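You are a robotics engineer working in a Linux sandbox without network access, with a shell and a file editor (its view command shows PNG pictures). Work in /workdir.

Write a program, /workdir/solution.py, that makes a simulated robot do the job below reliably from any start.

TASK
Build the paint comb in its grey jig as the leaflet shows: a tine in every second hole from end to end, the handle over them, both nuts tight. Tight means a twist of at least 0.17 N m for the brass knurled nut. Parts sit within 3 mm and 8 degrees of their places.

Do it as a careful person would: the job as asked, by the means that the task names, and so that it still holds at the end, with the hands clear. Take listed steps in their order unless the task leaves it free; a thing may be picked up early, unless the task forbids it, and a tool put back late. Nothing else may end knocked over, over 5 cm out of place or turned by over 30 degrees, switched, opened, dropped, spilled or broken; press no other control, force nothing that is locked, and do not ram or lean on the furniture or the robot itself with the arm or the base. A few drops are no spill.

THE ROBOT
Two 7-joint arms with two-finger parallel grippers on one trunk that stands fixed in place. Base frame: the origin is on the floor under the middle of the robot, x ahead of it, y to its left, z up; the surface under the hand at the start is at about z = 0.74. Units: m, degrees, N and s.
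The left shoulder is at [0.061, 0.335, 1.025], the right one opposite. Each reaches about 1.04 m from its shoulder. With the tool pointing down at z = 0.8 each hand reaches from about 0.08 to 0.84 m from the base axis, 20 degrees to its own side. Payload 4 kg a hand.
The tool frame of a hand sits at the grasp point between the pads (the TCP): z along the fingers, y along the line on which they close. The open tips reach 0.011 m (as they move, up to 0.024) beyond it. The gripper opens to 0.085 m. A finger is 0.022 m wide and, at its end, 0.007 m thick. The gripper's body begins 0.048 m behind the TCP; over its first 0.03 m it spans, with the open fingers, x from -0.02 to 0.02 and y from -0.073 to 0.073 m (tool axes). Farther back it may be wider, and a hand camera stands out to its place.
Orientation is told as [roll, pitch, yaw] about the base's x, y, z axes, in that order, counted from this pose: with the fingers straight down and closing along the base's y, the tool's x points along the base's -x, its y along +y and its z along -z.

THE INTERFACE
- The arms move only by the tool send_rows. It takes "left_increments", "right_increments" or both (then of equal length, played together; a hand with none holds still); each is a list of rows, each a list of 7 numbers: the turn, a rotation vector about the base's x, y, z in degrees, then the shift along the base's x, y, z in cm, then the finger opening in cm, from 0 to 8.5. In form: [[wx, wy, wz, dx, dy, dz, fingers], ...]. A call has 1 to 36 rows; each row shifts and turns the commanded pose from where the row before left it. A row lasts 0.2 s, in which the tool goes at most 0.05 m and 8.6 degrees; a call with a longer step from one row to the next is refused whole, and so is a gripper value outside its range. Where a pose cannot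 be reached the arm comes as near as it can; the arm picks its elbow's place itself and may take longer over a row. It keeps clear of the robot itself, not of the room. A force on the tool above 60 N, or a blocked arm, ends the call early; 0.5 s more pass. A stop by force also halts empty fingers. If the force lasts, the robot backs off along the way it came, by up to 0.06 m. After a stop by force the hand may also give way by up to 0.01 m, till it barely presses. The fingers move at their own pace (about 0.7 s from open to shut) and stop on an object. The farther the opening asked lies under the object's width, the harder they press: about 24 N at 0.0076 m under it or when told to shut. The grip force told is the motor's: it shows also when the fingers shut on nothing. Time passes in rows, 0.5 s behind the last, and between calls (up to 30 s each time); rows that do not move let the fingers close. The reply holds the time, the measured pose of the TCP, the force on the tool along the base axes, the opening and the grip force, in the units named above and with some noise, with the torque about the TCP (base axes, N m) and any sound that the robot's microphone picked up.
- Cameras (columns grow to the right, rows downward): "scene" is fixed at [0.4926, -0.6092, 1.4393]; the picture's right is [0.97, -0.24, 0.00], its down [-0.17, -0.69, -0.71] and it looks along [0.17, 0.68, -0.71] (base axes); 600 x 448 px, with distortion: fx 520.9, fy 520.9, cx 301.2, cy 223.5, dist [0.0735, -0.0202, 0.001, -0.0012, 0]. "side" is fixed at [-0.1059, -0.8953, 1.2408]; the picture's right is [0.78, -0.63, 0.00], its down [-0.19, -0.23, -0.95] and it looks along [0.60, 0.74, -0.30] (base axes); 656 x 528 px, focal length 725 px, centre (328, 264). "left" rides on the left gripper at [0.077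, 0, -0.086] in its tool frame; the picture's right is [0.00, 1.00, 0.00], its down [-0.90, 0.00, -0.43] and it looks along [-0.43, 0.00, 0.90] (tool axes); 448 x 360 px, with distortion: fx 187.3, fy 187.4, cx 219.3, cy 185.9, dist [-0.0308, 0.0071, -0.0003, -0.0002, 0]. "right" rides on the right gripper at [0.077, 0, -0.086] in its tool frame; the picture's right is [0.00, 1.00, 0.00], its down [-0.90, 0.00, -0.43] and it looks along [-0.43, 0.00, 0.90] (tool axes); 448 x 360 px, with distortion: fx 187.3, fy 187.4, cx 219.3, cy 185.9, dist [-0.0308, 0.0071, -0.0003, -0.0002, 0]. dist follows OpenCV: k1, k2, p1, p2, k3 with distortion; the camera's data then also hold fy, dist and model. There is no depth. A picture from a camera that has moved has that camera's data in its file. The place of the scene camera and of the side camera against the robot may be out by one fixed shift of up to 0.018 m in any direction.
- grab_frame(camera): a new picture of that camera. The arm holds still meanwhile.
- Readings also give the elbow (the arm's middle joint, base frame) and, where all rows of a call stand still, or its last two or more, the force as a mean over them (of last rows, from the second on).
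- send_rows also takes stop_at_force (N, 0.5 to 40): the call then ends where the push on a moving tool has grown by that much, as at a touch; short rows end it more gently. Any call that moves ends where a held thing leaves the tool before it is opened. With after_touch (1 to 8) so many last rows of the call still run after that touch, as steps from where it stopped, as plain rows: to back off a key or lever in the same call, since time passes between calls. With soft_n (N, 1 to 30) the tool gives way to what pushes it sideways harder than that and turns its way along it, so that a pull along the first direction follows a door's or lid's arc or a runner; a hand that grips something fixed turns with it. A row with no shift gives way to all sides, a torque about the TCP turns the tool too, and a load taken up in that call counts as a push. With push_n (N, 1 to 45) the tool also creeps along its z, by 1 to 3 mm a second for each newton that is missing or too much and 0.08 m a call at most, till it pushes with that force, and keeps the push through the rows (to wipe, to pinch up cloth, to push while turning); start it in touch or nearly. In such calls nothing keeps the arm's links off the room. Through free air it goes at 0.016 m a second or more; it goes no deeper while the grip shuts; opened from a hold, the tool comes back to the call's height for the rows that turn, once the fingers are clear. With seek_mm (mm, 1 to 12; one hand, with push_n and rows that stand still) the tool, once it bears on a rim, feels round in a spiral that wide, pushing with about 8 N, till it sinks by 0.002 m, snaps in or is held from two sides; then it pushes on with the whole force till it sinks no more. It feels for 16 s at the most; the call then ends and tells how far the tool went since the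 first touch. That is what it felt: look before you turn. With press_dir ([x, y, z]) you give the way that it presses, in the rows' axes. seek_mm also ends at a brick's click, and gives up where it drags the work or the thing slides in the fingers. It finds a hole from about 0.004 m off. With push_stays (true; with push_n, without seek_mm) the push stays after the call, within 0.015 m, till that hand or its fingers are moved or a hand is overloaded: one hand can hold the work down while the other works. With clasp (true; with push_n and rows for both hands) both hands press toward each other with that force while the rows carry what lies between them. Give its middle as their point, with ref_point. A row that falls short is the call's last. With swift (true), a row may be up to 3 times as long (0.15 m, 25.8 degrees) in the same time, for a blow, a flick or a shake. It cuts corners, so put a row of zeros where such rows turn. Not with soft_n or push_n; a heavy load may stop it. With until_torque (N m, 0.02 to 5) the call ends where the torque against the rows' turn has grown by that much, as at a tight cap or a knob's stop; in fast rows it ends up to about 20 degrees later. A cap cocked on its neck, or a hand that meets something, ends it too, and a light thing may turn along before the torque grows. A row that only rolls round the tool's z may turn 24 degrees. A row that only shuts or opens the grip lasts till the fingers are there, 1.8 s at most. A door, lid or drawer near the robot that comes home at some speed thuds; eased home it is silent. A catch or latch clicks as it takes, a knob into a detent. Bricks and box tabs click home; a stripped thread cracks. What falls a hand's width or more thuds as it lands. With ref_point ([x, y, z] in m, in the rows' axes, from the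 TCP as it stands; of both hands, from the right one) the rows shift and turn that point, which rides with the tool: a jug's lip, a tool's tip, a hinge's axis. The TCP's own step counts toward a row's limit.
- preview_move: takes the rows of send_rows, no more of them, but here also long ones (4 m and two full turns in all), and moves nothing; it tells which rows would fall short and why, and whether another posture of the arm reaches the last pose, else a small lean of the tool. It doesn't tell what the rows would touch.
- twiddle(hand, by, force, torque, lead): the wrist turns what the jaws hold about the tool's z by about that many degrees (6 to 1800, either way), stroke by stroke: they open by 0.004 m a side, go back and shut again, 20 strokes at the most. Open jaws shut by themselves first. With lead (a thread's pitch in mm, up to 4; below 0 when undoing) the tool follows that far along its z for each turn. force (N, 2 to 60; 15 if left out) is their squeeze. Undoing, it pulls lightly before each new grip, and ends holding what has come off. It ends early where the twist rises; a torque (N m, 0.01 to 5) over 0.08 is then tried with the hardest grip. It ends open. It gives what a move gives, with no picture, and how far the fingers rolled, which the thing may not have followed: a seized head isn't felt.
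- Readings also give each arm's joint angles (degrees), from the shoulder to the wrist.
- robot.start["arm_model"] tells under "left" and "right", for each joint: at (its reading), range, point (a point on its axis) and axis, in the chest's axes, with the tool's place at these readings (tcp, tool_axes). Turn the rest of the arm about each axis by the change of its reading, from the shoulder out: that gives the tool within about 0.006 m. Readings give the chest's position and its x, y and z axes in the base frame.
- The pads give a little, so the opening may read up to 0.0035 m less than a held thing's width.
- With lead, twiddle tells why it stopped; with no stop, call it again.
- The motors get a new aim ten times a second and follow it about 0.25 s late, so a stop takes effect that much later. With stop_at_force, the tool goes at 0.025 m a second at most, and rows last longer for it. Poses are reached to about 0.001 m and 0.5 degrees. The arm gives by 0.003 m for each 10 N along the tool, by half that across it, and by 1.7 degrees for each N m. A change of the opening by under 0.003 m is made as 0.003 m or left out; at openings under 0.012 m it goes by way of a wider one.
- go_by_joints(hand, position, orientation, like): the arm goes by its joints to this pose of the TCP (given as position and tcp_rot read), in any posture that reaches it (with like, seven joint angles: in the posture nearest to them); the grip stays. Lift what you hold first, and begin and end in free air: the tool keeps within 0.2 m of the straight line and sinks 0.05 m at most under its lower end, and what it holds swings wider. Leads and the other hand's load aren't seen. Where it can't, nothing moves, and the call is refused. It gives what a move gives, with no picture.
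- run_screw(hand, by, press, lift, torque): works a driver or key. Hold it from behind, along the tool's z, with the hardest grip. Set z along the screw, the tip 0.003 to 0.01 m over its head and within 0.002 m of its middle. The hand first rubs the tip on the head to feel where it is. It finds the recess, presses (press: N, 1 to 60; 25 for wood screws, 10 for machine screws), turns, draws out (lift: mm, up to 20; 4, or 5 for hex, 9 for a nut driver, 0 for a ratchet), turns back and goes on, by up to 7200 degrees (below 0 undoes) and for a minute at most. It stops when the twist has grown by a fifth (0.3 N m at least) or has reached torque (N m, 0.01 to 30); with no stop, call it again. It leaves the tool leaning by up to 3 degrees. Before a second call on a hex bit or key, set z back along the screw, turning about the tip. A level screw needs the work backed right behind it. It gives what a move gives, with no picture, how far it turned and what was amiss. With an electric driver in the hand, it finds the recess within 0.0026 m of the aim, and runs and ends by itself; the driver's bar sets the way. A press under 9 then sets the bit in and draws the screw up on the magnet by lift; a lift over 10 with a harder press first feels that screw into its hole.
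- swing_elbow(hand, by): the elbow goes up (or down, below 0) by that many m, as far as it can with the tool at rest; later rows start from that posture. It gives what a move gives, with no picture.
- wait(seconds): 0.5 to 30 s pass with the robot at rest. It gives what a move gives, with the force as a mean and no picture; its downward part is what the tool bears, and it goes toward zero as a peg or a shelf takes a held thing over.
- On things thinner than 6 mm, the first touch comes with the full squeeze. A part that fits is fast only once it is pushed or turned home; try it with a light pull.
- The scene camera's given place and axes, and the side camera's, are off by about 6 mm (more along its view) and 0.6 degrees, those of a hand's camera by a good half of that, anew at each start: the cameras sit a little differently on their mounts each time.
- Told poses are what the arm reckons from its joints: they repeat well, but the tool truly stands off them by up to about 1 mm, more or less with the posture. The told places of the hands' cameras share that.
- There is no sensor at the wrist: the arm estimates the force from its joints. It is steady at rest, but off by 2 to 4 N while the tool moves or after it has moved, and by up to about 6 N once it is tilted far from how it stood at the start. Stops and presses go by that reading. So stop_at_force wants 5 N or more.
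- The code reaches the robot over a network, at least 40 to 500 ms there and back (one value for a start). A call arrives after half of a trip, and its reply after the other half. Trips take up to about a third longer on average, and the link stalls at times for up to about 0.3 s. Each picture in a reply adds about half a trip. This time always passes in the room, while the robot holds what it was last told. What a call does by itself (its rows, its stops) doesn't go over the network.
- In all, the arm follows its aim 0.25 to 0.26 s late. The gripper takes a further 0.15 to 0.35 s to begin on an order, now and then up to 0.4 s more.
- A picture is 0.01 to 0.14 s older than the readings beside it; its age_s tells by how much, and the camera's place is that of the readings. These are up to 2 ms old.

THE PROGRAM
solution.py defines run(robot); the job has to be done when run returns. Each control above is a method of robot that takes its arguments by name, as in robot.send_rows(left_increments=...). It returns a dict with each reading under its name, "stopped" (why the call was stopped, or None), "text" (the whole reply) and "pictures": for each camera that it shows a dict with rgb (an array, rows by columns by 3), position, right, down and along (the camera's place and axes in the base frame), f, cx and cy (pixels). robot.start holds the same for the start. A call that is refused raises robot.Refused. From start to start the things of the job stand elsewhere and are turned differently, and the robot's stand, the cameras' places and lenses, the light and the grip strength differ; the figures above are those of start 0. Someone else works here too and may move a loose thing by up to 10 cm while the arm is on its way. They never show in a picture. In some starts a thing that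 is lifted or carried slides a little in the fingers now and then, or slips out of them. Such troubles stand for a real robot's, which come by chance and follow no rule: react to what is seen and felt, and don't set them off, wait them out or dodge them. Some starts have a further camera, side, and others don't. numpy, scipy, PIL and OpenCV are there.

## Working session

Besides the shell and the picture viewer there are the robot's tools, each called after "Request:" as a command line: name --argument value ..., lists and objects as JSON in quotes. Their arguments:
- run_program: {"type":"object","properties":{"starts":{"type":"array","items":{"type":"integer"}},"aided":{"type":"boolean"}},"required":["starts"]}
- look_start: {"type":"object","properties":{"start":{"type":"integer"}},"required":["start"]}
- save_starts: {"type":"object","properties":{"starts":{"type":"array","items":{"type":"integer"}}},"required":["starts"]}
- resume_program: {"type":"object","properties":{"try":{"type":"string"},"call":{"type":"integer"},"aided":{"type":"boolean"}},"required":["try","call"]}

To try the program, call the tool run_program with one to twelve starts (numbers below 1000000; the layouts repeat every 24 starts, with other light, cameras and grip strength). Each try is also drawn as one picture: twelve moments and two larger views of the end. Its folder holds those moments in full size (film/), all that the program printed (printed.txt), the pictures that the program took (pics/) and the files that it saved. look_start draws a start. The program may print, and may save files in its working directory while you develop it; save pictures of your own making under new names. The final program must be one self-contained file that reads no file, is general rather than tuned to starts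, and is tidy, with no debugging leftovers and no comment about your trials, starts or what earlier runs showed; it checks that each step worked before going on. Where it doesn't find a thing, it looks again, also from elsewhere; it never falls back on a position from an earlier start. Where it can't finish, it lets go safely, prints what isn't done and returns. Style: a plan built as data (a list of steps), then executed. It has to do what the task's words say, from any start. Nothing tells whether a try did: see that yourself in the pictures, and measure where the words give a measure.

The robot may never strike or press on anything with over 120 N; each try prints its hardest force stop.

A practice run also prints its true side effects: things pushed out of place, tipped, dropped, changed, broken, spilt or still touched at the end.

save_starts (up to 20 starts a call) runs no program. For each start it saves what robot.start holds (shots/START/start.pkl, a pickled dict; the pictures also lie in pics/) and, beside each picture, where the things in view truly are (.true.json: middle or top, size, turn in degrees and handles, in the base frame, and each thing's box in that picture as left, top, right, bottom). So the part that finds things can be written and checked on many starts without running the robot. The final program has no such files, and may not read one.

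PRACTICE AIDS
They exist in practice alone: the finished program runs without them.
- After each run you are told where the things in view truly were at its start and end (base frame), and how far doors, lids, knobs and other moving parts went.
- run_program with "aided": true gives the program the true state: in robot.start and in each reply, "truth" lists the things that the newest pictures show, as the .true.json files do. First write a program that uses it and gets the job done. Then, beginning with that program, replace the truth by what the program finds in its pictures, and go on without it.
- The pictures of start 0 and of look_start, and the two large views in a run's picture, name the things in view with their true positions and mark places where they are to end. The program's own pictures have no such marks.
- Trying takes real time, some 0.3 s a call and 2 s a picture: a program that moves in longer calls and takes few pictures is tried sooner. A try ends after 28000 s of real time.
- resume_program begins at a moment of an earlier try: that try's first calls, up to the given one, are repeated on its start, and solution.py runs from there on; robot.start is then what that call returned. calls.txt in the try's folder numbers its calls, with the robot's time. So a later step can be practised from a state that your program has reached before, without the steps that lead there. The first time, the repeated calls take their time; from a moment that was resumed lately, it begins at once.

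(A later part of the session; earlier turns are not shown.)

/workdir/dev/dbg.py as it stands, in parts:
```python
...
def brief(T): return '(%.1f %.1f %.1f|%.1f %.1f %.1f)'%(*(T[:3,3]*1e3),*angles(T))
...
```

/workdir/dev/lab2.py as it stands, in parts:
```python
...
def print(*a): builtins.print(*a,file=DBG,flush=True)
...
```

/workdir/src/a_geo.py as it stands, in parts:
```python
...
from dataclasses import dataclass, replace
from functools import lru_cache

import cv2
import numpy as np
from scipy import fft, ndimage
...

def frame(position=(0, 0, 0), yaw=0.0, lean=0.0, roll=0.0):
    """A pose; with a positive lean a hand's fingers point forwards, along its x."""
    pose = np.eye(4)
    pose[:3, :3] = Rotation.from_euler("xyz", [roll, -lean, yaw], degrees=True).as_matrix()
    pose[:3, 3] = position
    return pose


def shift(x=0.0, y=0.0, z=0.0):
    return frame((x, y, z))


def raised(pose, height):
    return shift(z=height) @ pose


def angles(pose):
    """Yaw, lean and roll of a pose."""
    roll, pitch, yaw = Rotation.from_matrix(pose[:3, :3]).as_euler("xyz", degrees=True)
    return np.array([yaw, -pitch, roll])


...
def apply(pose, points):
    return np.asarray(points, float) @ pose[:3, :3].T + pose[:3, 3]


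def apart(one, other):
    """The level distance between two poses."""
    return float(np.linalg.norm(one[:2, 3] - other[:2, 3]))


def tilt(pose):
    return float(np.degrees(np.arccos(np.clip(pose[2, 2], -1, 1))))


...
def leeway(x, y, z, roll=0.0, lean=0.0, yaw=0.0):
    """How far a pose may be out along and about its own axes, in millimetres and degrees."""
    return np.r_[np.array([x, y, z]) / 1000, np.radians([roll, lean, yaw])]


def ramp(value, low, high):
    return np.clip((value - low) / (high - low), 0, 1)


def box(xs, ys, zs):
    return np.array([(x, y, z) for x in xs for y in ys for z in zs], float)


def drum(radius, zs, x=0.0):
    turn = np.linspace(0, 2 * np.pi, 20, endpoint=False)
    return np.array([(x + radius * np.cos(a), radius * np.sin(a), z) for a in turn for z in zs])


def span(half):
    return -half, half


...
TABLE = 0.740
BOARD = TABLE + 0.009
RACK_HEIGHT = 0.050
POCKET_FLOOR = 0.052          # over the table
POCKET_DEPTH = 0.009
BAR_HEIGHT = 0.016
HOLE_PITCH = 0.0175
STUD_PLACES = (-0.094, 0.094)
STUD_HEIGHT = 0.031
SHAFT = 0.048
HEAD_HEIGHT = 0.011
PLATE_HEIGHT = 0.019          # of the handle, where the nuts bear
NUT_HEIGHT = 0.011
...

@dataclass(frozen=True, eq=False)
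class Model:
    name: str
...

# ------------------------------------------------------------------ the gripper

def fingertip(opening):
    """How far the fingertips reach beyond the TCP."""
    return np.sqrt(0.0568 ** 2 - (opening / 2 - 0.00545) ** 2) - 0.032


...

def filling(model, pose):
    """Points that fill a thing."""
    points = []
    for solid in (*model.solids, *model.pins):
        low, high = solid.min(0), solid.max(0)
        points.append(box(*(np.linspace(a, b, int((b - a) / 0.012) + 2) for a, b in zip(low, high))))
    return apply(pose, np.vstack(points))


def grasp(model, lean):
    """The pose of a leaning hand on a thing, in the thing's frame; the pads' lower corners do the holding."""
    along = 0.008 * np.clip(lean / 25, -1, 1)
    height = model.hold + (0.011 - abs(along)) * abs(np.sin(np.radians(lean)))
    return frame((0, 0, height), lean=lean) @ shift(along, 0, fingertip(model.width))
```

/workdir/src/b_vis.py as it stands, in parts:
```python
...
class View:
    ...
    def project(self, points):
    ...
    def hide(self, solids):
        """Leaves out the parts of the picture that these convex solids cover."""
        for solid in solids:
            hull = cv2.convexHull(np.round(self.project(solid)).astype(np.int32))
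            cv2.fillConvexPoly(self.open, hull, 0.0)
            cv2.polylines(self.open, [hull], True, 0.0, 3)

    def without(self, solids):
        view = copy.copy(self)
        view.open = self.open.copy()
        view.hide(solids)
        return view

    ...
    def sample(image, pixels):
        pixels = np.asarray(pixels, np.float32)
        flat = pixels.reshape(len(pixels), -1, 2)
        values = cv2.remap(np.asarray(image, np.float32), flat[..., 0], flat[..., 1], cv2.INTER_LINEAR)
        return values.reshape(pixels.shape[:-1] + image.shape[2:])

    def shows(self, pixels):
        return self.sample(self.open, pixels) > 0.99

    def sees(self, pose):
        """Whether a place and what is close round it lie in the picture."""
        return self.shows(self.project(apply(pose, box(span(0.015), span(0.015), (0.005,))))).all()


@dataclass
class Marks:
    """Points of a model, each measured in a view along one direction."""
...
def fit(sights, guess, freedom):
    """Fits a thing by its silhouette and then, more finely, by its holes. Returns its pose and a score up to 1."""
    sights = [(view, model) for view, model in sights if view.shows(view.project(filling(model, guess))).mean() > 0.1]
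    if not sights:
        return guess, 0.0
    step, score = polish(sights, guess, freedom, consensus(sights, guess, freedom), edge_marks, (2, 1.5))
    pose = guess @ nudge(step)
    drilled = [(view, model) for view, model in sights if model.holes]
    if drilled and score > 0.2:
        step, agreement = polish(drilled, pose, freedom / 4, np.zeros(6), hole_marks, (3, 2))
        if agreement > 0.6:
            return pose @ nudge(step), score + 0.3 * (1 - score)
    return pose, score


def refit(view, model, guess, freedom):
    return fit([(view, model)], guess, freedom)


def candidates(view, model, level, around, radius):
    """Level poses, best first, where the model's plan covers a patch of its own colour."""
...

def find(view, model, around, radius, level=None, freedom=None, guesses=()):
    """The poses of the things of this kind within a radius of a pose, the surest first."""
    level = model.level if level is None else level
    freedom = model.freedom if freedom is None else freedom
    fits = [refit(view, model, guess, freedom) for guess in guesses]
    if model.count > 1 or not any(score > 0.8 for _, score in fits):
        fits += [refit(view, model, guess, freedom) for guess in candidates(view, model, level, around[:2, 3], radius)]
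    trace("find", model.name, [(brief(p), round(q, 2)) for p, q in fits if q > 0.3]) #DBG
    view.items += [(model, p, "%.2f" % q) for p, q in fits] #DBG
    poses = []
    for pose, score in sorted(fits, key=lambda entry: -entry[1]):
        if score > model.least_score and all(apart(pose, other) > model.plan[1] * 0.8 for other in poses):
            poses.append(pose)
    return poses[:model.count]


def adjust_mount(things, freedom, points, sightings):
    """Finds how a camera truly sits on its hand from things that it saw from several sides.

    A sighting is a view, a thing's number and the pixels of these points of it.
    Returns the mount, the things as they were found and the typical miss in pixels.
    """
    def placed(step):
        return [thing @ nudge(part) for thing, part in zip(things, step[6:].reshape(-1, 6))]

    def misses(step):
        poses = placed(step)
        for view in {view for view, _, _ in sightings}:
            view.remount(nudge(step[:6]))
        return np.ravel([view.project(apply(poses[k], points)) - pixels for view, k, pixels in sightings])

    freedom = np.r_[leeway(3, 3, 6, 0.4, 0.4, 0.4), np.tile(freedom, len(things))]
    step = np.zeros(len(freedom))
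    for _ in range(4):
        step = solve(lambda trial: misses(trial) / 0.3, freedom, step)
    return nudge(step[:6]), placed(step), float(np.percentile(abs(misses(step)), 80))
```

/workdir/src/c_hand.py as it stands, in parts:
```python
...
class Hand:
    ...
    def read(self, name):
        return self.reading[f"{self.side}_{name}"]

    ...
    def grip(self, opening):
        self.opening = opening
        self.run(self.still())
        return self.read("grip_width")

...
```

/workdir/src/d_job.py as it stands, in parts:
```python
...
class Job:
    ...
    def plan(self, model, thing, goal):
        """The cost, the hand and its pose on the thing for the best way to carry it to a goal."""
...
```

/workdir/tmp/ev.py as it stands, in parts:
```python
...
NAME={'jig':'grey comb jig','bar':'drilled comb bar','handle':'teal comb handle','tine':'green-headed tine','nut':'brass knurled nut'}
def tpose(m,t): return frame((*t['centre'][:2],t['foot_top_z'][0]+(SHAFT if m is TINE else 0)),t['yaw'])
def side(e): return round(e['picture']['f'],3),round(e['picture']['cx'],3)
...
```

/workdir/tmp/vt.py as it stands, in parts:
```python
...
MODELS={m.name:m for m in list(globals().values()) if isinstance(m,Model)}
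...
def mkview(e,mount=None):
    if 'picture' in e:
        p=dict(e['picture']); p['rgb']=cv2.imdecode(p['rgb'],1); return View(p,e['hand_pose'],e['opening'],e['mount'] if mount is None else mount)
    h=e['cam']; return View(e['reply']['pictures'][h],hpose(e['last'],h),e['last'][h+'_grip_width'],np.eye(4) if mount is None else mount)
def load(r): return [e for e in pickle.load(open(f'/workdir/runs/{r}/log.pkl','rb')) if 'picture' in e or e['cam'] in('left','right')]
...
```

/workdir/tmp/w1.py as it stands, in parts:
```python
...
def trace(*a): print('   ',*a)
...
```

```bash
cd /workdir && cp -r src tmp/src_020 && python - <<'E'
s=open('src/a_geo.py').read()
a=s.index('def frame('); b=s.index('def shift(')
s=s[:a]+'''def frame(position=(0, 0, 0), yaw=0.0, lean=0.0, roll=0.0):
    """A pose; with a positive lean a hand's fingers point forwards, along its x."""
    (cy, sy), (cl, sl), (cr, sr) = ((cos(radians(angle)), sin(radians(angle))) for angle in (yaw, lean, roll))
    return np.array([[cy * cl, -cy * sl * sr - sy * cr, sy * sr - cy * sl * cr, position[0]],
                     [sy * cl, cy * cr - sy * sl * sr, -sy * sl * cr - cy * sr, position[1]],
                     [sl, cl * sr, cl * cr, position[2]],
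                     [0, 0, 0, 1.0]])


'''+s[b:]
s=s.replace('''    roll, pitch, yaw = Rotation.from_matrix(pose[:3, :3]).as_euler("xyz", degrees=True)
    return np.array([yaw, -pitch, roll])
''','''    return np.degrees([atan2(pose[1, 0], pose[0, 0]), atan2(pose[2, 0], hypot(*pose[:2, 0])), atan2(*pose[2, 1:3])])


def bearing(vector):
    return degrees(atan2(vector[1], vector[0]))
''').replace("from functools import lru_cache\n","from functools import lru_cache\nfrom itertools import product\nfrom math import atan2, cos, degrees, hypot, radians, sin, tan\n")
a=s.index('@dataclass(frozen=True, eq=False)\nclass Model'); b=s.index('# ------------------------------------------------------------------ the gripper')
s=s[:a]+'''@dataclass(frozen=True)
class Grip:
    """A place on a thing for the fingers."""
    centre: tuple
    axis: int                 # the axis of the thing along which they close; on round things any across its z
    width: float
    depth: float              # how far the fingertips go past the centre
    cost: float = 0.0


@dataclass(frozen=True, eq=False)
class Model:
    name: str
    tint: str                 # the colour class of its surface
    solids: tuple             # convex pieces, as their corners
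    plan: tuple               # length and width seen from above, and the height of that outline
    levels: tuple             # the heights at which it stands upright, the likeliest first
    freedom: np.ndarray       # how far it may be from a first guess
    least_score: float
    count: int = 1
    rods: tuple = ()          # thin steel parts, which its silhouette leaves out: x, radius and the ends' heights
    holes: tuple = ()
    bore: float = 0.0
    grips: tuple = ()

    @property
    def is_round(self):
        return self.plan[0] == self.plan[1]

    @property
    def middle(self):
        return np.array([0, 0, max(solid[:, 2].max() for solid in self.solids) / 2])

    def placed(self, pose):
        rods = [drum(radius, heights, x) for x, radius, heights in self.rods]
        return [apply(pose, solid) for solid in (*self.solids, *rods)]

    def moved(self, pose):
        return replace(self, solids=tuple(apply(pose, solid) for solid in self.solids), rods=(),
                       holes=tuple(apply(pose, hole) for hole in self.holes))


JIG = Model("jig", "dark",
            (box(span(0.135), span(0.05), (0, 0.010)),
             *(box((s * 0.0875, s * 0.1158), span(0.0205), (0.010, POCKET_FLOOR + POCKET_DEPTH)) for s in (-1, 1))),
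            (0.27, 0.10, 0.010), (TABLE,), leeway(10, 10, 0, 0, 0, 4), 0.6)
BAR = Model("bar", "beech", (box(span(0.11), span(0.014), (0, BAR_HEIGHT)),),
            (0.22, 0.030, 0.012), (BOARD, TABLE), leeway(10, 10, 5, 0, 1.5, 4), 0.55,
            rods=tuple((x, 0.003, (BAR_HEIGHT, BAR_HEIGHT + STUD_HEIGHT)) for x in STUD_PLACES),
            holes=tuple((k * HOLE_PITCH, 0, BAR_HEIGHT) for k in range(-4, 5)), bore=0.0044,
            grips=tuple(Grip((x, 0, 0.008), axis, width, depth, 400 * abs(x)) for x in (0, -0.03, 0.03, -0.06, 0.06)
                        for axis, width, depth in ((1, 0.028, 0.004), (2, BAR_HEIGHT, 0.001))))
HANDLE = Model("handle", "teal",
               (box(span(0.1098), span(0.0138), (HEAD_HEIGHT, PLATE_HEIGHT)),
                box(span(0.042), span(0.0077), (PLATE_HEIGHT, 0.0442)),
                *(box((s * 0.082, s * 0.1098), span(0.0138), (0, HEAD_HEIGHT)) for s in (-1, 1))),
               (0.22, 0.030, 0.017), (BOARD, TABLE), leeway(10, 10, 5, 0, 2.5, 4), 0.55,
               holes=tuple((x, 0, PLATE_HEIGHT) for x in STUD_PLACES), bore=0.007,
               grips=(Grip((0, 0, 0.0316), 1, 0.018, 0.0086),
                      *(Grip((x, 0, 0.0278), 2, 0.0335, 0.003, 400 * abs(x)) for x in (0, -0.028, 0.028)),
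                      *(Grip((x, 0, 0.015), 1, 0.028, 0.004, 40 + 400 * abs(x)) for x in (0, -0.06, 0.06))))
RACK = Model("rack", "beech", (box(span(0.11), span(0.011), (0, RACK_HEIGHT)),),
             (0.22, 0.030, 0.040), (BOARD,), leeway(10, 10, 0, 0, 0, 4), 0.5)
TINE = Model("tine", "green", (drum(0.0063, (0, HEAD_HEIGHT)),),
             (0.014, 0.014, 0.0055), (BOARD + RACK_HEIGHT, TABLE + POCKET_FLOOR + BAR_HEIGHT), leeway(5, 5, 0), 0.6,
             count=5, rods=((0, 0.002, (-SHAFT, 0)),),
             grips=(Grip((0, 0, 0.0055), 1, 0.013, 0.0038),
                    *(Grip((0, 0, z), 1, 0.004, 0.0045 + z / 15, 150) for z in (-0.02, -0.038))))
NUT = Model("nut", "brass", (drum(0.0123, (0, NUT_HEIGHT)),),
            (0.026, 0.026, 0.0055), (BOARD, TABLE), leeway(5, 5, 0), 0.6, count=2,
            grips=(Grip((0, 0, 0.0055), 1, 0.0245, 0.0035),))


@lru_cache(maxsize=64)
def filling(model):
    """Points that fill a thing."""
    points = []
    for solid in model.placed(np.eye(4)):
        low, high = solid.min(0), solid.max(0)
        inside = box(*(np.linspace(a, b, int((b - a) / 0.008) + 2) for a, b in zip(low, high)))
        if len(solid) > 8:
            out = inside[:, :2] - (low + high)[:2] / 2
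            inside[:, :2] -= out * (1 - (high - low)[0] / np.maximum(2 * np.hypot(*out.T), (high - low)[0]))[:, None]
        points.append(inside)
    return np.vstack(points)


'''+s[b:]
a=s.index('def filling(model, pose)'); b=s.index('def grasp(')
s=s[:a]+'''def grasp(grip, lean):
    """The pose of a leaning hand, counted from a grip's centre, which lies midway between the pads' edges."""
    slope = max(tan(radians(abs(lean))), 1e-6)
    ahead = (min(grip.depth / slope, 0.022 * hypot(1, slope) - grip.depth * slope) - grip.depth * slope) / 2
    sign = 1 if lean > 0 else -1
    return frame((-sign * ahead, 0, -grip.depth), lean=lean) @ shift(sign * 0.011, 0, fingertip(grip.width))


'''
open('src/a_geo.py','w').write(s)

s=open('src/b_vis.py').read()
s=s.replace("view.project(filling(model, guess))).mean() > 0.1]","view.project(apply(guess, filling(model)))).mean() > 0.1]")
s=s.replace('''    sights = [(view, model) for view, model in sights if view.shows(''','''    sights = [(view, model) for view, model in sights
              if view.shows(''')
s=s.replace('''    def without(self, solids):
        view = copy.copy(self)
        view.open = self.open.copy()
        view.hide(solids)
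''','''    def without(self, solids, above=0.0):
        view = copy.copy(self)
        view.open = self.open.copy()
        view.hide([solid for solid in solids if solid[:, 2].max() > above])
''')
a=s.index('    def sees(self'); b=s.index('@dataclass\nclass Marks')
s=s[:a].rstrip()+'\n\n\n'+s[b:]
a=s.index('def find(view'); b=s.index('def adjust_mount')
s=s[:a]+'''def distinct(model, fits):
    """Of poses with their scores, the good ones that are not the same thing again, the surest first."""
    poses = []
    for pose, score in sorted(fits, key=lambda entry: -entry[1]):
        if score > model.least_score and all(apart(pose, other) > model.plan[1] * 0.7 for other in poses):
            poses.append(pose)
    return poses[:model.count]


def find(view, model, around, radius):
    """The poses of the upright things of this kind that one view shows within a radius of a pose."""
    fits = [refit(view, model, guess, model.freedom)
            for guess in candidates(view, model, model.levels[0], around[:2, 3], radius)]
    trace("find", model.name, [(brief(p), round(q, 2)) for p, q in fits if q > 0.3]) #DBG
    view.items += [(model, p, "%.2f" % q) for p, q in fits] #DBG
    return distinct(model, fits)


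def rod_evidence(views, starts, ends, radius):
    """How much each of these lines looks like a thin steel rod, from 0 to 1."""
    points = starts[:, None] + np.linspace(0.1, 0.95, 12)[:, None] * (ends - starts)[:, None]
    total, count = 0.0, 5.0
    for view in views:
        pixels = view.project(points)
        along = pixels[:, -1] - pixels[:, 0]
        length = np.linalg.norm(along, axis=1, keepdims=True) + 1e-6
        half = view.focal[0] * radius / np.maximum(apply(view.to_camera, points)[..., 2:], 0.05)
        across = half * (-1, -0.45, 0, 0.45, 1) + (-1.8, 0, 0, 0, 1.8)
        lines = pixels[:, :, None] + across[..., None] * (along[:, ::-1] * (1, -1) / length)[:, None, None]
        shades = view.sample(view.rgb, lines) @ np.float32([(1 / 3, 1), (1 / 3, 0), (1 / 3, -1)])
        inner, outer = shades[:, :, 1:-1], shades[:, :, (0, -1)]
        brighter, darker = inner.max(2) - outer.max(2), outer.min(2) - inner.min(2)
        excess = np.maximum(brighter[..., 0], 0) + np.maximum(darker, 0).sum(2)
        shown = view.shows(pixels) & (length > 5 * half[:, 0])
        total = total + (ramp(excess / (outer[..., 0].mean(2) + 20), 0.02, 0.25) * shown).sum(1)
        count = count + shown.sum(1)
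    return total / count


def carve(views, model, around, radius, solids):
    """Lumps of the model's colour that the views agree on, each as its middle and its longest direction."""
    cell = 0.003 if model.is_round else 0.005
    axis = np.arange(-radius, radius, cell)
    grid = np.stack(np.meshgrid(axis + around[0, 3], axis + around[1, 3], np.arange(TABLE + 0.003, 0.89, cell)), -1)
    votes = 0
    for view in views:
        tinted = ramp(view.tints[model.tint], 0.2, 0.6)
        votes = votes + view.sample(tinted * view.open - 0.7 * (1 - tinted) * view.without(solids).open, view.project(grid))
    labels, _ = ndimage.label(votes > 1.2)
    lumps = []
    for number, part in enumerate(ndimage.find_objects(labels), 1):
        inside = labels[part] == number
        points, weights = grid[part][inside], (votes[part][inside] - 1) ** 2
        if 0.02 < len(points) * cell ** 3 / np.prod(np.ptp(np.vstack(model.solids), axis=0)) < 12:
            direction = np.linalg.eigh(np.cov(points.T, aweights=weights))[1][:, -1]
            lumps.append((weights.sum(), np.average(points, 0, weights), direction))
    return [lump[1:] for lump in sorted(lumps, key=lambda lump: -lump[0])[:model.count + 3]]


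def fit_upright(views, model, middle):
    """Fits a round thing that stands upright about there; it is set on its level if that is near."""
    sights = [(view, model) for view in views]
    pose, score = fit(sights, frame(middle - model.middle), leeway(3, 3, 4))
    level = min(model.levels, key=lambda level: abs(level - pose[2, 3]))
    if abs(level - pose[2, 3]) < 0.003:
        return fit(sights, raised(pose, level - pose[2, 3]), leeway(2, 2, 0))
    return pose, score


def fit_tine(views, middle, _):
    """Fits a tine by its head and, unless it hangs in a hole, by its shaft."""
    def shaft(yaws, leans):
        poses = np.array([frame(middle, yaw, lean) for yaw in yaws for lean in leans])
        poses = poses[middle[2] - poses[:, 2, 2] * (SHAFT + TINE.middle[2]) > TABLE - 0.004]
        evidence = rod_evidence(views, middle - poses[:, :3, 2] * 0.008, middle - poses[:, :3, 2] * (SHAFT + 0.004), 0.002)
        return poses[evidence.argmax()] @ shift(*-TINE.middle), evidence.max()

    upright, score = fit_upright(views, TINE, middle)
    middle = apply(upright, TINE.middle)
    pose, evidence = shaft(range(0, 360, 4), range(0, 181, 4))
    if middle[2] > TINE.levels[0] and (evidence < 0.5 or tilt(pose) < 15):
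        return upright, score
    for spread in (6, 3):
        pose, score = fit([(view, TINE) for view in views], pose, leeway(2, 2, 2))
        middle = apply(pose, TINE.middle)
        steps = np.linspace(-spread, spread, 13)
        pose, evidence = shaft(bearing(-pose[:3, 2]) + steps, tilt(pose) + 2 * steps)
    trace("shaft", brief(pose), round(score, 2), round(evidence, 2)) #DBG
    return pose, np.sqrt(score * ramp(evidence, 0.1, 0.5))


def fit_nut(views, middle, _):
    """Fits a nut that lies flat or else stands on its rim or leans."""
    pose, score = fit_upright(views, NUT, middle)
    if score > 0.7:
        return pose, score
    guesses = [frame(middle, yaw, lean) @ shift(*-NUT.middle) for lean in (30, 80) for yaw in range(0, 360, 45)]
    other, agreement = max((fit([(view, NUT) for view in views], guess, leeway(3, 3, 3, 12, 12)) for guess in guesses),
                           key=lambda entry: entry[1])
    return (other, agreement - 0.1) if agreement - 0.1 > score else (pose, score)


def fit_long(views, model, middle, direction):
    """Fits a long thing, trying each way in which it may be rolled about its length."""
    sights = [(view, model) for view in views]
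    if model is RACK:
        return fit(sights, frame((*middle[:2], BOARD), bearing(direction)), model.freedom)
    fits = []
    for roll in range(-180, 180, 30):
        guess = frame(middle, bearing(direction), degrees(np.arcsin(direction[2])), roll) @ shift(*-model.middle * 0.8)
        pose, score = fit(sights, guess, leeway(15, 5, 5, 10, 3, 2))
        if score > 0.3:
            pose, score = fit(sights, pose, leeway(4, 2, 2, 5, 1, 1))
        if model.rods:
            ends = np.array([apply(pose, [(x, 0, z) for z in heights]) for x, _, heights in model.rods])
            score *= 0.6 + 0.4 * ramp(rod_evidence(views, ends[:, 0], ends[:, 1], 0.003).mean(), 0.1, 0.6)
        fits.append((pose, score))
    return max(fits, key=lambda entry: entry[1])


def locate(views, model, around, radius, known):
    """The poses of things of this kind, however they lie, that several views show among other known things."""
    solids = [solid for other, pose in known for solid in other.placed(pose)]
    alike = [solid for other, pose in known if other.tint == model.tint for solid in other.placed(pose)[:len(other.solids)]]
    views = [view.without(alike) for view in views]
    fits = []
    for middle, direction in carve(views, model, around, radius, solids):
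        clear = [view.without(solids, above=middle[2] + 0.015) for view in views]
        fits.append(fit_tine(clear, middle, direction) if model is TINE else fit_nut(clear, middle, direction)
                    if model is NUT else fit_long(clear, model, middle, direction))
    trace("locate", model.name, [(brief(p), round(q, 2)) for p, q in fits]) #DBG
    for view in views: view.items += [(model, p, "%.2f" % q) for p, q in fits] #DBG
    return distinct(model, fits)


'''+s[b:]
open('src/b_vis.py','w').write(s)
E
cat > tmp/lo.py <<'E'
# lo.py model : locate() on groups of logged views against truth
import sys
A=sys.argv[:]; sys.argv=['x','bar']
exec(open('/workdir/tmp/ev.py').read().split("if __name__")[0])
m=MODELS[A[1]]
def truth_at(E,n): 
    T={}
    for e in E:
        for t in e['truth'] or []:
            if t['name']==NAME[n]: T[tuple(np.round(np.array(t['centre'])/.008))]=t
    return list(T.values())
def centre(m,p): return apply(p,(0,0,{'tine':-.0185,'nut':.0055,'bar':.0235,'handle':.0222}[m.name]))
def groups(L):
    if A[3]=='drop':
        K=[i for i,e in enumerate(L) if e['step'].startswith('drop') and e['opening']>.08 and .94<e['hand_pose'][2,3]<.98]
        return [K[i:i+3] for i in range(0,len(K)-2,3)]
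    return [[i for i,e in enumerate(L) if e['step']==f'check the {A[3]} camera' and e['hand_pose'][2,3]<.96][-4:]]
def g(r):
    L=load(r); M={side(e):e['mount'] for e in L}; out=[]; done=set()
    if os.path.exists(f'/workdir/tmp/mounts/{r}.pkl'): M.update(pickle.load(open(f'/workdir/tmp/mounts/{r}.pkl','rb')))
    for G in groups(L):
        E=[L[i] for i in G]; V=[mkview(e,M[side(e)]) for e in E]
        if not V: continue
        known=[(JIG,tpose(JIG,t)) for t in truth_at(L,'jig')[:1]]+[(BAR,tpose(BAR,t)) for t in truth_at(E,'bar') if m is not BAR and t['tilt']==0]
        around=frame(np.mean([e['hand_pose'][:3,3] for e in E],0)); t0=time.time(); V[0].items=[]
        locate(V,m,around,.17,known); dt=time.time()-t0; its=[(p,float(q)) for _,p,q in V[0].items]; T=truth_at(E,m.name); o=[]
        for t in T:
            if np.abs(np.array(t['centre'][:2])-around[:2,3]).max()>.15: continue
            c=min(its,key=lambda x:np.linalg.norm(centre(m,x[0])-t['centre']),default=None)
            d=(centre(m,c[0])-t['centre'])*1e3 if c else np.ones(3)*99
            easy=t['tilt']==0 and np.abs(d).max()<2.5 and c[1]>m.least_score+.1 and tilt(c[0])<3
            if not easy: o.append(f"[t{t['tilt']} "+(f"{tilt(c[0]):.0f} {np.round(d).astype(int)} {c[1]:.2f}]" if np.abs(d).max()<70 else f"MISS{t['centre'][:2]}]"))
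        o+=[f"false{brief(p)}{q:.2f}" for p,q in its if q>m.least_score-.1 and all(np.linalg.norm(centre(m,p)-t['centre'])>.07 for t in T)]
        if o or len(A)>4: out.append(f"{r[9:]}:{G[0]} {dt:.1f}s "+' '.join(o))
    return out
for o in sum(Pool(2).map(g,[os.path.basename(p) for p in sorted(glob.glob('/workdir/runs/'+A[2]))]),[]): print(o)
E
python tmp/lo.py tine '020*' drop 2>&1 | tail -32
```

```text
12:23 0.8s [t84 86 [-1  0  0] 0.80]
12:35 1.2s [t84 72 [-5  0 -1] 0.54] [t99 104 [ 0  2 -8] 0.56]
12:41 0.8s [t84 98 [-3 -2  3] 0.63] [t0 20 [-10  -2  -8] 0.39] [t99 87 [-1  2 -3] 0.72] [t96 115 [ 1  4 -1] 0.69] [t0 4 [ 0 -1 -7] 0.61]
12:47 0.6s [t84 82 [ -2  -1 -15] 0.80] [t99 89 [  0   3 -13] 0.64] [t96 117 [1 1 0] 0.67] [t0 0 [-2 -1 -8] 0.49]
15:28 1.0s [t84 86 [-1 -1  1] 0.85] [t0 0 [-50  -2   1] 1.00]
15:34 0.3s [t84 70 [-1 -1 -9] 0.87] [t84 80 [ 0  0 -6] 0.79]
15:40 0.4s [t84 68 [-1  1 -8] 0.96] [t84 73 [ 1 -2 -5] 0.77]
15:46 0.9s [t84 85 [-1 -5 10] 0.86] [t0 15 [1 1 7] 1.00]
15:52 1.0s [t84 77 [ 0 -2 -3] 0.76] [t84 86 [ 0 -1  0] 0.97]
15:67 0.6s [t84 69 [-2  0 -9] 0.87] [t84 77 [ 1 -1 -6] 0.78] [t0 69 [-27 -30 -42] 0.87] [t84 87 [ 0 -1  0] 0.99]
18:21 0.4s [t104 146 [-4 10 16] 0.76]
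18:27 0.6s [t104 123 [-10 -12  35] 0.79]
18:33 0.8s [t84 43 [-19   0  13] 0.47] [t0 0 [-4 -2 20] 0.71]
18:39 0.7s [t0 0 [ 0 -9 22] 0.62] [t0 0 [-7 11 22] 0.59]
18:45 1.3s [t0 0 [-1 -7 21] 0.66] [t84 134 [-14 -11  24] 0.41] [t0 0 [-1 -1 20] 0.80]
18:51 1.9s false(672.1 -10.7 827.8|0.0 0.0 0.0)0.54 false(672.4 53.4 827.9|0.0 0.0 0.0)0.69 false(565.4 99.1 773.9|10.0 82.0 0.0)0.70 false(698.2 191.8 776.4|85.0 62.0 180.0)0.75
30:21 1.0s [t84 77 [-1  0 -4] 0.90] [t0 0 [0 0 1] 0.67]
30:27 0.9s [t84 60 [ 0  0 -5] 0.71] [t0 0 [ 3 -4  7] 0.37]
30:33 1.0s [t84 59 [ 0  0 -4] 0.67] [t0 0 [ 3 -4  7] 0.37] [t73 71 [ 4 -4 14] 0.74]
30:39 1.8s [t84 77 [-2 -2 -3] 0.79] [t0 0 [-5  0  9] 0.51] [t73 80 [ 3 -1  8] 0.67] [t71 153 [-5 12 28] 0.65] [t0 0 [  5 -10   6] 0.42]
30:45 0.5s [t84 123 [ 1  2 19] 0.61] [t0 0 [-4  2  4] 0.41] [t73 85 [ 3 -2 10] 0.59] [t71 MISS[0.689, 0.049]] [t84 MISS[0.701, 0.092]]
30:51 0.5s [t84 64 [ 0  0 -7] 0.72] [t0 0 [ 5 -4  6] 0.38] [t73 66 [ 4 -3 14] 0.76] [t71 158 [-6 10 46] 0.83]
30:57 0.4s [t84 148 [ 9  3 29] 0.73] [t0 0 [-2 -4 12] 0.38] [t73 62 [ 5 -4 12] 0.76] [t71 MISS[0.689, 0.049]] [t84 MISS[0.701, 0.092]]
30:63 0.7s [t84 76 [ 0 -1 -6] 0.74] [t0 79 [20  1  4] 0.28] [t71 162 [-14  22  31] 0.56] [t84 162 [-26 -21  26] 0.56]
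9:21 0.9s [t84 89 [ 1 -1 -1] 0.92]
9:27 0.3s [t84 74 [ 0  1 -3] 0.76]
9:33 0.7s [t84 86 [ 0  0 -1] 0.81]
9:39 0.6s [t84 87 [ 0  0 -1] 0.78]
9:45 0.3s [t84 89 [ 1 -1  2] 0.94] [t84 84 [ 1 -1 -1] 0.97]
```

```bash
cd /workdir && ls && wc -l src/* tmp/src_020/* && cat src/a_geo.py
```

```text
build.py
dev
pics
runs
shots
solution.py
src
start0
tmp
   248 src/a_geo.py
   443 src/b_vis.py
   191 src/c_hand.py
   511 src/d_job.py
   214 tmp/src_020/a_geo.py
   327 tmp/src_020/b_vis.py
   191 tmp/src_020/c_hand.py
   511 tmp/src_020/d_job.py
  2636 total
"""Builds the paint comb in its jig: the bar, five tines, the handle and two nuts.

Poses are 4 x 4 matrices in the base frame, lengths are in metres and angles in degrees.
The frame of a hand sits at the TCP, with z towards the wrist, y along the line on which
the fingers close and x away from the camera. The frame of a thing sits under its middle,
with x along its length; that of a tine sits under its head.
"""
import copy
from dataclasses import dataclass, replace
from functools import lru_cache
from itertools import product
from math import atan2, cos, degrees, hypot, radians, sin, tan

import cv2
import numpy as np
from scipy import fft, ndimage
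from scipy.spatial import ConvexHull
from scipy.spatial.transform import Rotation


# ------------------------------------------------------------------ geometry

def frame(position=(0, 0, 0), yaw=0.0, lean=0.0, roll=0.0):
    """A pose; with a positive lean a hand's fingers point forwards, along its x."""
    (cy, sy), (cl, sl), (cr, sr) = ((cos(radians(angle)), sin(radians(angle))) for angle in (yaw, lean, roll))
    return np.array([[cy * cl, -cy * sl * sr - sy * cr, sy * sr - cy * sl * cr, position[0]],
                     [sy * cl, cy * cr - sy * sl * sr, -sy * sl * cr - cy * sr, position[1]],
                     [sl, cl * sr, cl * cr, position[2]],
                     [0, 0, 0, 1.0]])


def shift(x=0.0, y=0.0, z=0.0):
    return frame((x, y, z))


def raised(pose, height):
    return shift(z=height) @ pose


def angles(pose):
    """Yaw, lean and roll of a pose."""
    return np.degrees([atan2(pose[1, 0], pose[0, 0]), atan2(pose[2, 0], hypot(*pose[:2, 0])), atan2(*pose[2, 1:3])])


def bearing(vector):
    return degrees(atan2(vector[1], vector[0]))


def nudge(step):
    """The small motion given by a shift and a rotation vector in radians."""
    pose = np.eye(4)
    pose[:3, :3] = cv2.Rodrigues(np.array(step[3:], float))[0]
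    pose[:3, 3] = step[:3]
    return pose


def inverse(pose):
    return np.linalg.inv(pose)


def apply(pose, points):
    return np.asarray(points, float) @ pose[:3, :3].T + pose[:3, 3]


def apart(one, other):
    """The level distance between two poses."""
    return float(np.linalg.norm(one[:2, 3] - other[:2, 3]))


def tilt(pose):
    return float(np.degrees(np.arccos(np.clip(pose[2, 2], -1, 1))))


def wrap(angle, period=360.0):
    return (angle + period / 2) % period - period / 2


def leeway(x, y, z, roll=0.0, lean=0.0, yaw=0.0):
    """How far a pose may be out along and about its own axes, in millimetres and degrees."""
    return np.r_[np.array([x, y, z]) / 1000, np.radians([roll, lean, yaw])]


def ramp(value, low, high):
    return np.clip((value - low) / (high - low), 0, 1)


def box(xs, ys, zs):
    return np.array([(x, y, z) for x in xs for y in ys for z in zs], float)


def drum(radius, zs, x=0.0):
    turn = np.linspace(0, 2 * np.pi, 20, endpoint=False)
    return np.array([(x + radius * np.cos(a), radius * np.sin(a), z) for a in turn for z in zs])


def span(half):
    return -half, half


# ------------------------------------------------------------------ the things

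TABLE = 0.740
BOARD = TABLE + 0.009
RACK_HEIGHT = 0.050
POCKET_FLOOR = 0.052          # over the table
POCKET_DEPTH = 0.009
BAR_HEIGHT = 0.016
HOLE_PITCH = 0.0175
STUD_PLACES = (-0.094, 0.094)
STUD_HEIGHT = 0.031
SHAFT = 0.048
HEAD_HEIGHT = 0.011
PLATE_HEIGHT = 0.019          # of the handle, where the nuts bear
NUT_HEIGHT = 0.011
THREAD_PITCH = 0.001
THREAD_LENGTH = 0.006         # from where a nut first rests down to the handle


@dataclass(frozen=True)
class Grip:
    """A place on a thing for the fingers."""
    centre: tuple
    axis: int                 # the axis of the thing along which they close; on round things any across its z
    width: float
    depth: float              # how far the fingertips go past the centre
    cost: float = 0.0


@dataclass(frozen=True, eq=False)
class Model:
    name: str
    tint: str                 # the colour class of its surface
    solids: tuple             # convex pieces, as their corners
    plan: tuple               # length and width seen from above, and the height of that outline
    levels: tuple             # the heights at which it stands upright, the likeliest first
    freedom: np.ndarray       # how far it may be from a first guess
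    least_score: float
    count: int = 1
    rods: tuple = ()          # thin steel parts, which its silhouette leaves out: x, radius and the ends' heights
    holes: tuple = ()
    bore: float = 0.0
    grips: tuple = ()

    @property
    def is_round(self):
        return self.plan[0] == self.plan[1]

    @property
    def middle(self):
        return np.array([0, 0, max(solid[:, 2].max() for solid in self.solids) / 2])

    def placed(self, pose):
        rods = [drum(radius, heights, x) for x, radius, heights in self.rods]
        return [apply(pose, solid) for solid in (*self.solids, *rods)]

    def moved(self, pose):
        return replace(self, solids=tuple(apply(pose, solid) for solid in self.solids), rods=(),
                       holes=tuple(apply(pose, hole) for hole in self.holes))


JIG = Model("jig", "dark",
            (box(span(0.135), span(0.05), (0, 0.010)),
             *(box((s * 0.0875, s * 0.1158), span(0.0205), (0.010, POCKET_FLOOR + POCKET_DEPTH)) for s in (-1, 1))),
            (0.27, 0.10, 0.010), (TABLE,), leeway(10, 10, 0, 0, 0, 4), 0.6)
BAR = Model("bar", "beech", (box(span(0.11), span(0.014), (0, BAR_HEIGHT)),),
            (0.22, 0.030, 0.012), (BOARD, TABLE), leeway(10, 10, 5, 0, 1.5, 4), 0.55,
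            rods=tuple((x, 0.003, (BAR_HEIGHT, BAR_HEIGHT + STUD_HEIGHT)) for x in STUD_PLACES),
            holes=tuple((k * HOLE_PITCH, 0, BAR_HEIGHT) for k in range(-4, 5)), bore=0.0044,
            grips=tuple(Grip((x, 0, 0.008), axis, width, depth, 400 * abs(x)) for x in (0, -0.03, 0.03, -0.06, 0.06)
                        for axis, width, depth in ((1, 0.028, 0.004), (2, BAR_HEIGHT, 0.001))))
HANDLE = Model("handle", "teal",
               (box(span(0.1098), span(0.0138), (HEAD_HEIGHT, PLATE_HEIGHT)),
                box(span(0.042), span(0.0077), (PLATE_HEIGHT, 0.0442)),
                *(box((s * 0.082, s * 0.1098), span(0.0138), (0, HEAD_HEIGHT)) for s in (-1, 1))),
               (0.22, 0.030, 0.017), (BOARD, TABLE), leeway(10, 10, 5, 0, 2.5, 4), 0.55,
               holes=tuple((x, 0, PLATE_HEIGHT) for x in STUD_PLACES), bore=0.007,
               grips=(Grip((0, 0, 0.0316), 1, 0.018, 0.0086),
                      *(Grip((x, 0, 0.0278), 2, 0.0335, 0.003, 400 * abs(x)) for x in (0, -0.028, 0.028)),
                      *(Grip((x, 0, 0.015), 1, 0.028, 0.004, 40 + 400 * abs(x)) for x in (0, -0.06, 0.06))))
RACK = Model("rack", "beech", (box(span(0.11), span(0.011), (0, RACK_HEIGHT)),),
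             (0.22, 0.030, 0.040), (BOARD,), leeway(10, 10, 0, 0, 0, 4), 0.5)
TINE = Model("tine", "green", (drum(0.0063, (0, HEAD_HEIGHT)),),
             (0.014, 0.014, 0.0055), (BOARD + RACK_HEIGHT, TABLE + POCKET_FLOOR + BAR_HEIGHT), leeway(5, 5, 0), 0.6,
             count=5, rods=((0, 0.002, (-SHAFT, 0)),),
             grips=(Grip((0, 0, 0.0055), 1, 0.013, 0.0038),
                    *(Grip((0, 0, z), 1, 0.004, 0.0045 + z / 15, 150) for z in (-0.02, -0.038))))
NUT = Model("nut", "brass", (drum(0.0123, (0, NUT_HEIGHT)),),
            (0.026, 0.026, 0.0055), (BOARD, TABLE), leeway(5, 5, 0), 0.6, count=2,
            grips=(Grip((0, 0, 0.0055), 1, 0.0245, 0.0035),))


@lru_cache(maxsize=64)
def filling(model):
    """Points that fill a thing."""
    points = []
    for solid in model.placed(np.eye(4)):
        low, high = solid.min(0), solid.max(0)
        inside = box(*(np.linspace(a, b, int((b - a) / 0.008) + 2) for a, b in zip(low, high)))
        if len(solid) > 8:
            out = inside[:, :2] - (low + high)[:2] / 2
            inside[:, :2] -= out * (1 - (high - low)[0] / np.maximum(2 * np.hypot(*out.T), (high - low)[0]))[:, None]
        points.append(inside)
    return np.vstack(points)


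# ------------------------------------------------------------------ the gripper

def fingertip(opening):
    """How far the fingertips reach beyond the TCP."""
    return np.sqrt(0.0568 ** 2 - (opening / 2 - 0.00545) ** 2) - 0.032


def finger_solids(opening):
    """The fingers and their links, as convex pieces in the frame of the hand."""
    tip, half = -fingertip(opening), opening / 2
    solids = [box(span(0.02), span(0.04), (0.055, 0.08))]
    for s in (-1, 1):
        pad = box(span(0.011), (s * half, s * (half + 0.007)), (tip, tip + 0.038))
        back = box(span(0.008), (s * (half + 0.007), s * (half + 0.018)), (tip + 0.014, tip + 0.05))
        joint = box(span(0.0195), (s * (half + 0.003), s * (half + 0.016)), (tip + 0.044, tip + 0.06))
        link = box(span(0.014), (s * (half + 0.016), s * (half + 0.036)), (tip + 0.046, tip + 0.06))
        knuckle = box(span(0.0195), (s * 0.010, s * (0.045 + half / 2)), (0.066, 0.08))
        solids += [np.vstack([pad, back]), np.vstack([joint, link, knuckle])]
    return solids


@lru_cache
def gripper_faces(opening):
    body = box(span(0.045), span(0.045), (0.08, 0.25))
    camera = box((-0.105, -0.04), span(0.045), (0.072, 0.125))
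    return [np.unique(ConvexHull(solid).equations.round(6), axis=0)
            for solid in finger_solids(opening) + [body, camera]]


def clearance(hand_pose, opening, points):
    """The distance from the gripper to the nearest of the points."""
    local = apply(inverse(hand_pose), points)
    return min((local @ faces[:, :3].T + faces[:, 3]).max(1).min(initial=1.0) for faces in gripper_faces(opening))


def grasp(grip, lean):
    """The pose of a leaning hand, counted from a grip's centre, which lies midway between the pads' edges."""
    slope = max(tan(radians(abs(lean))), 1e-6)
    ahead = (min(grip.depth / slope, 0.022 * hypot(1, slope) - grip.depth * slope) - grip.depth * slope) / 2
    sign = 1 if lean > 0 else -1
    return frame((-sign * ahead, 0, -grip.depth), lean=lean) @ shift(sign * 0.011, 0, fingertip(grip.width))
```

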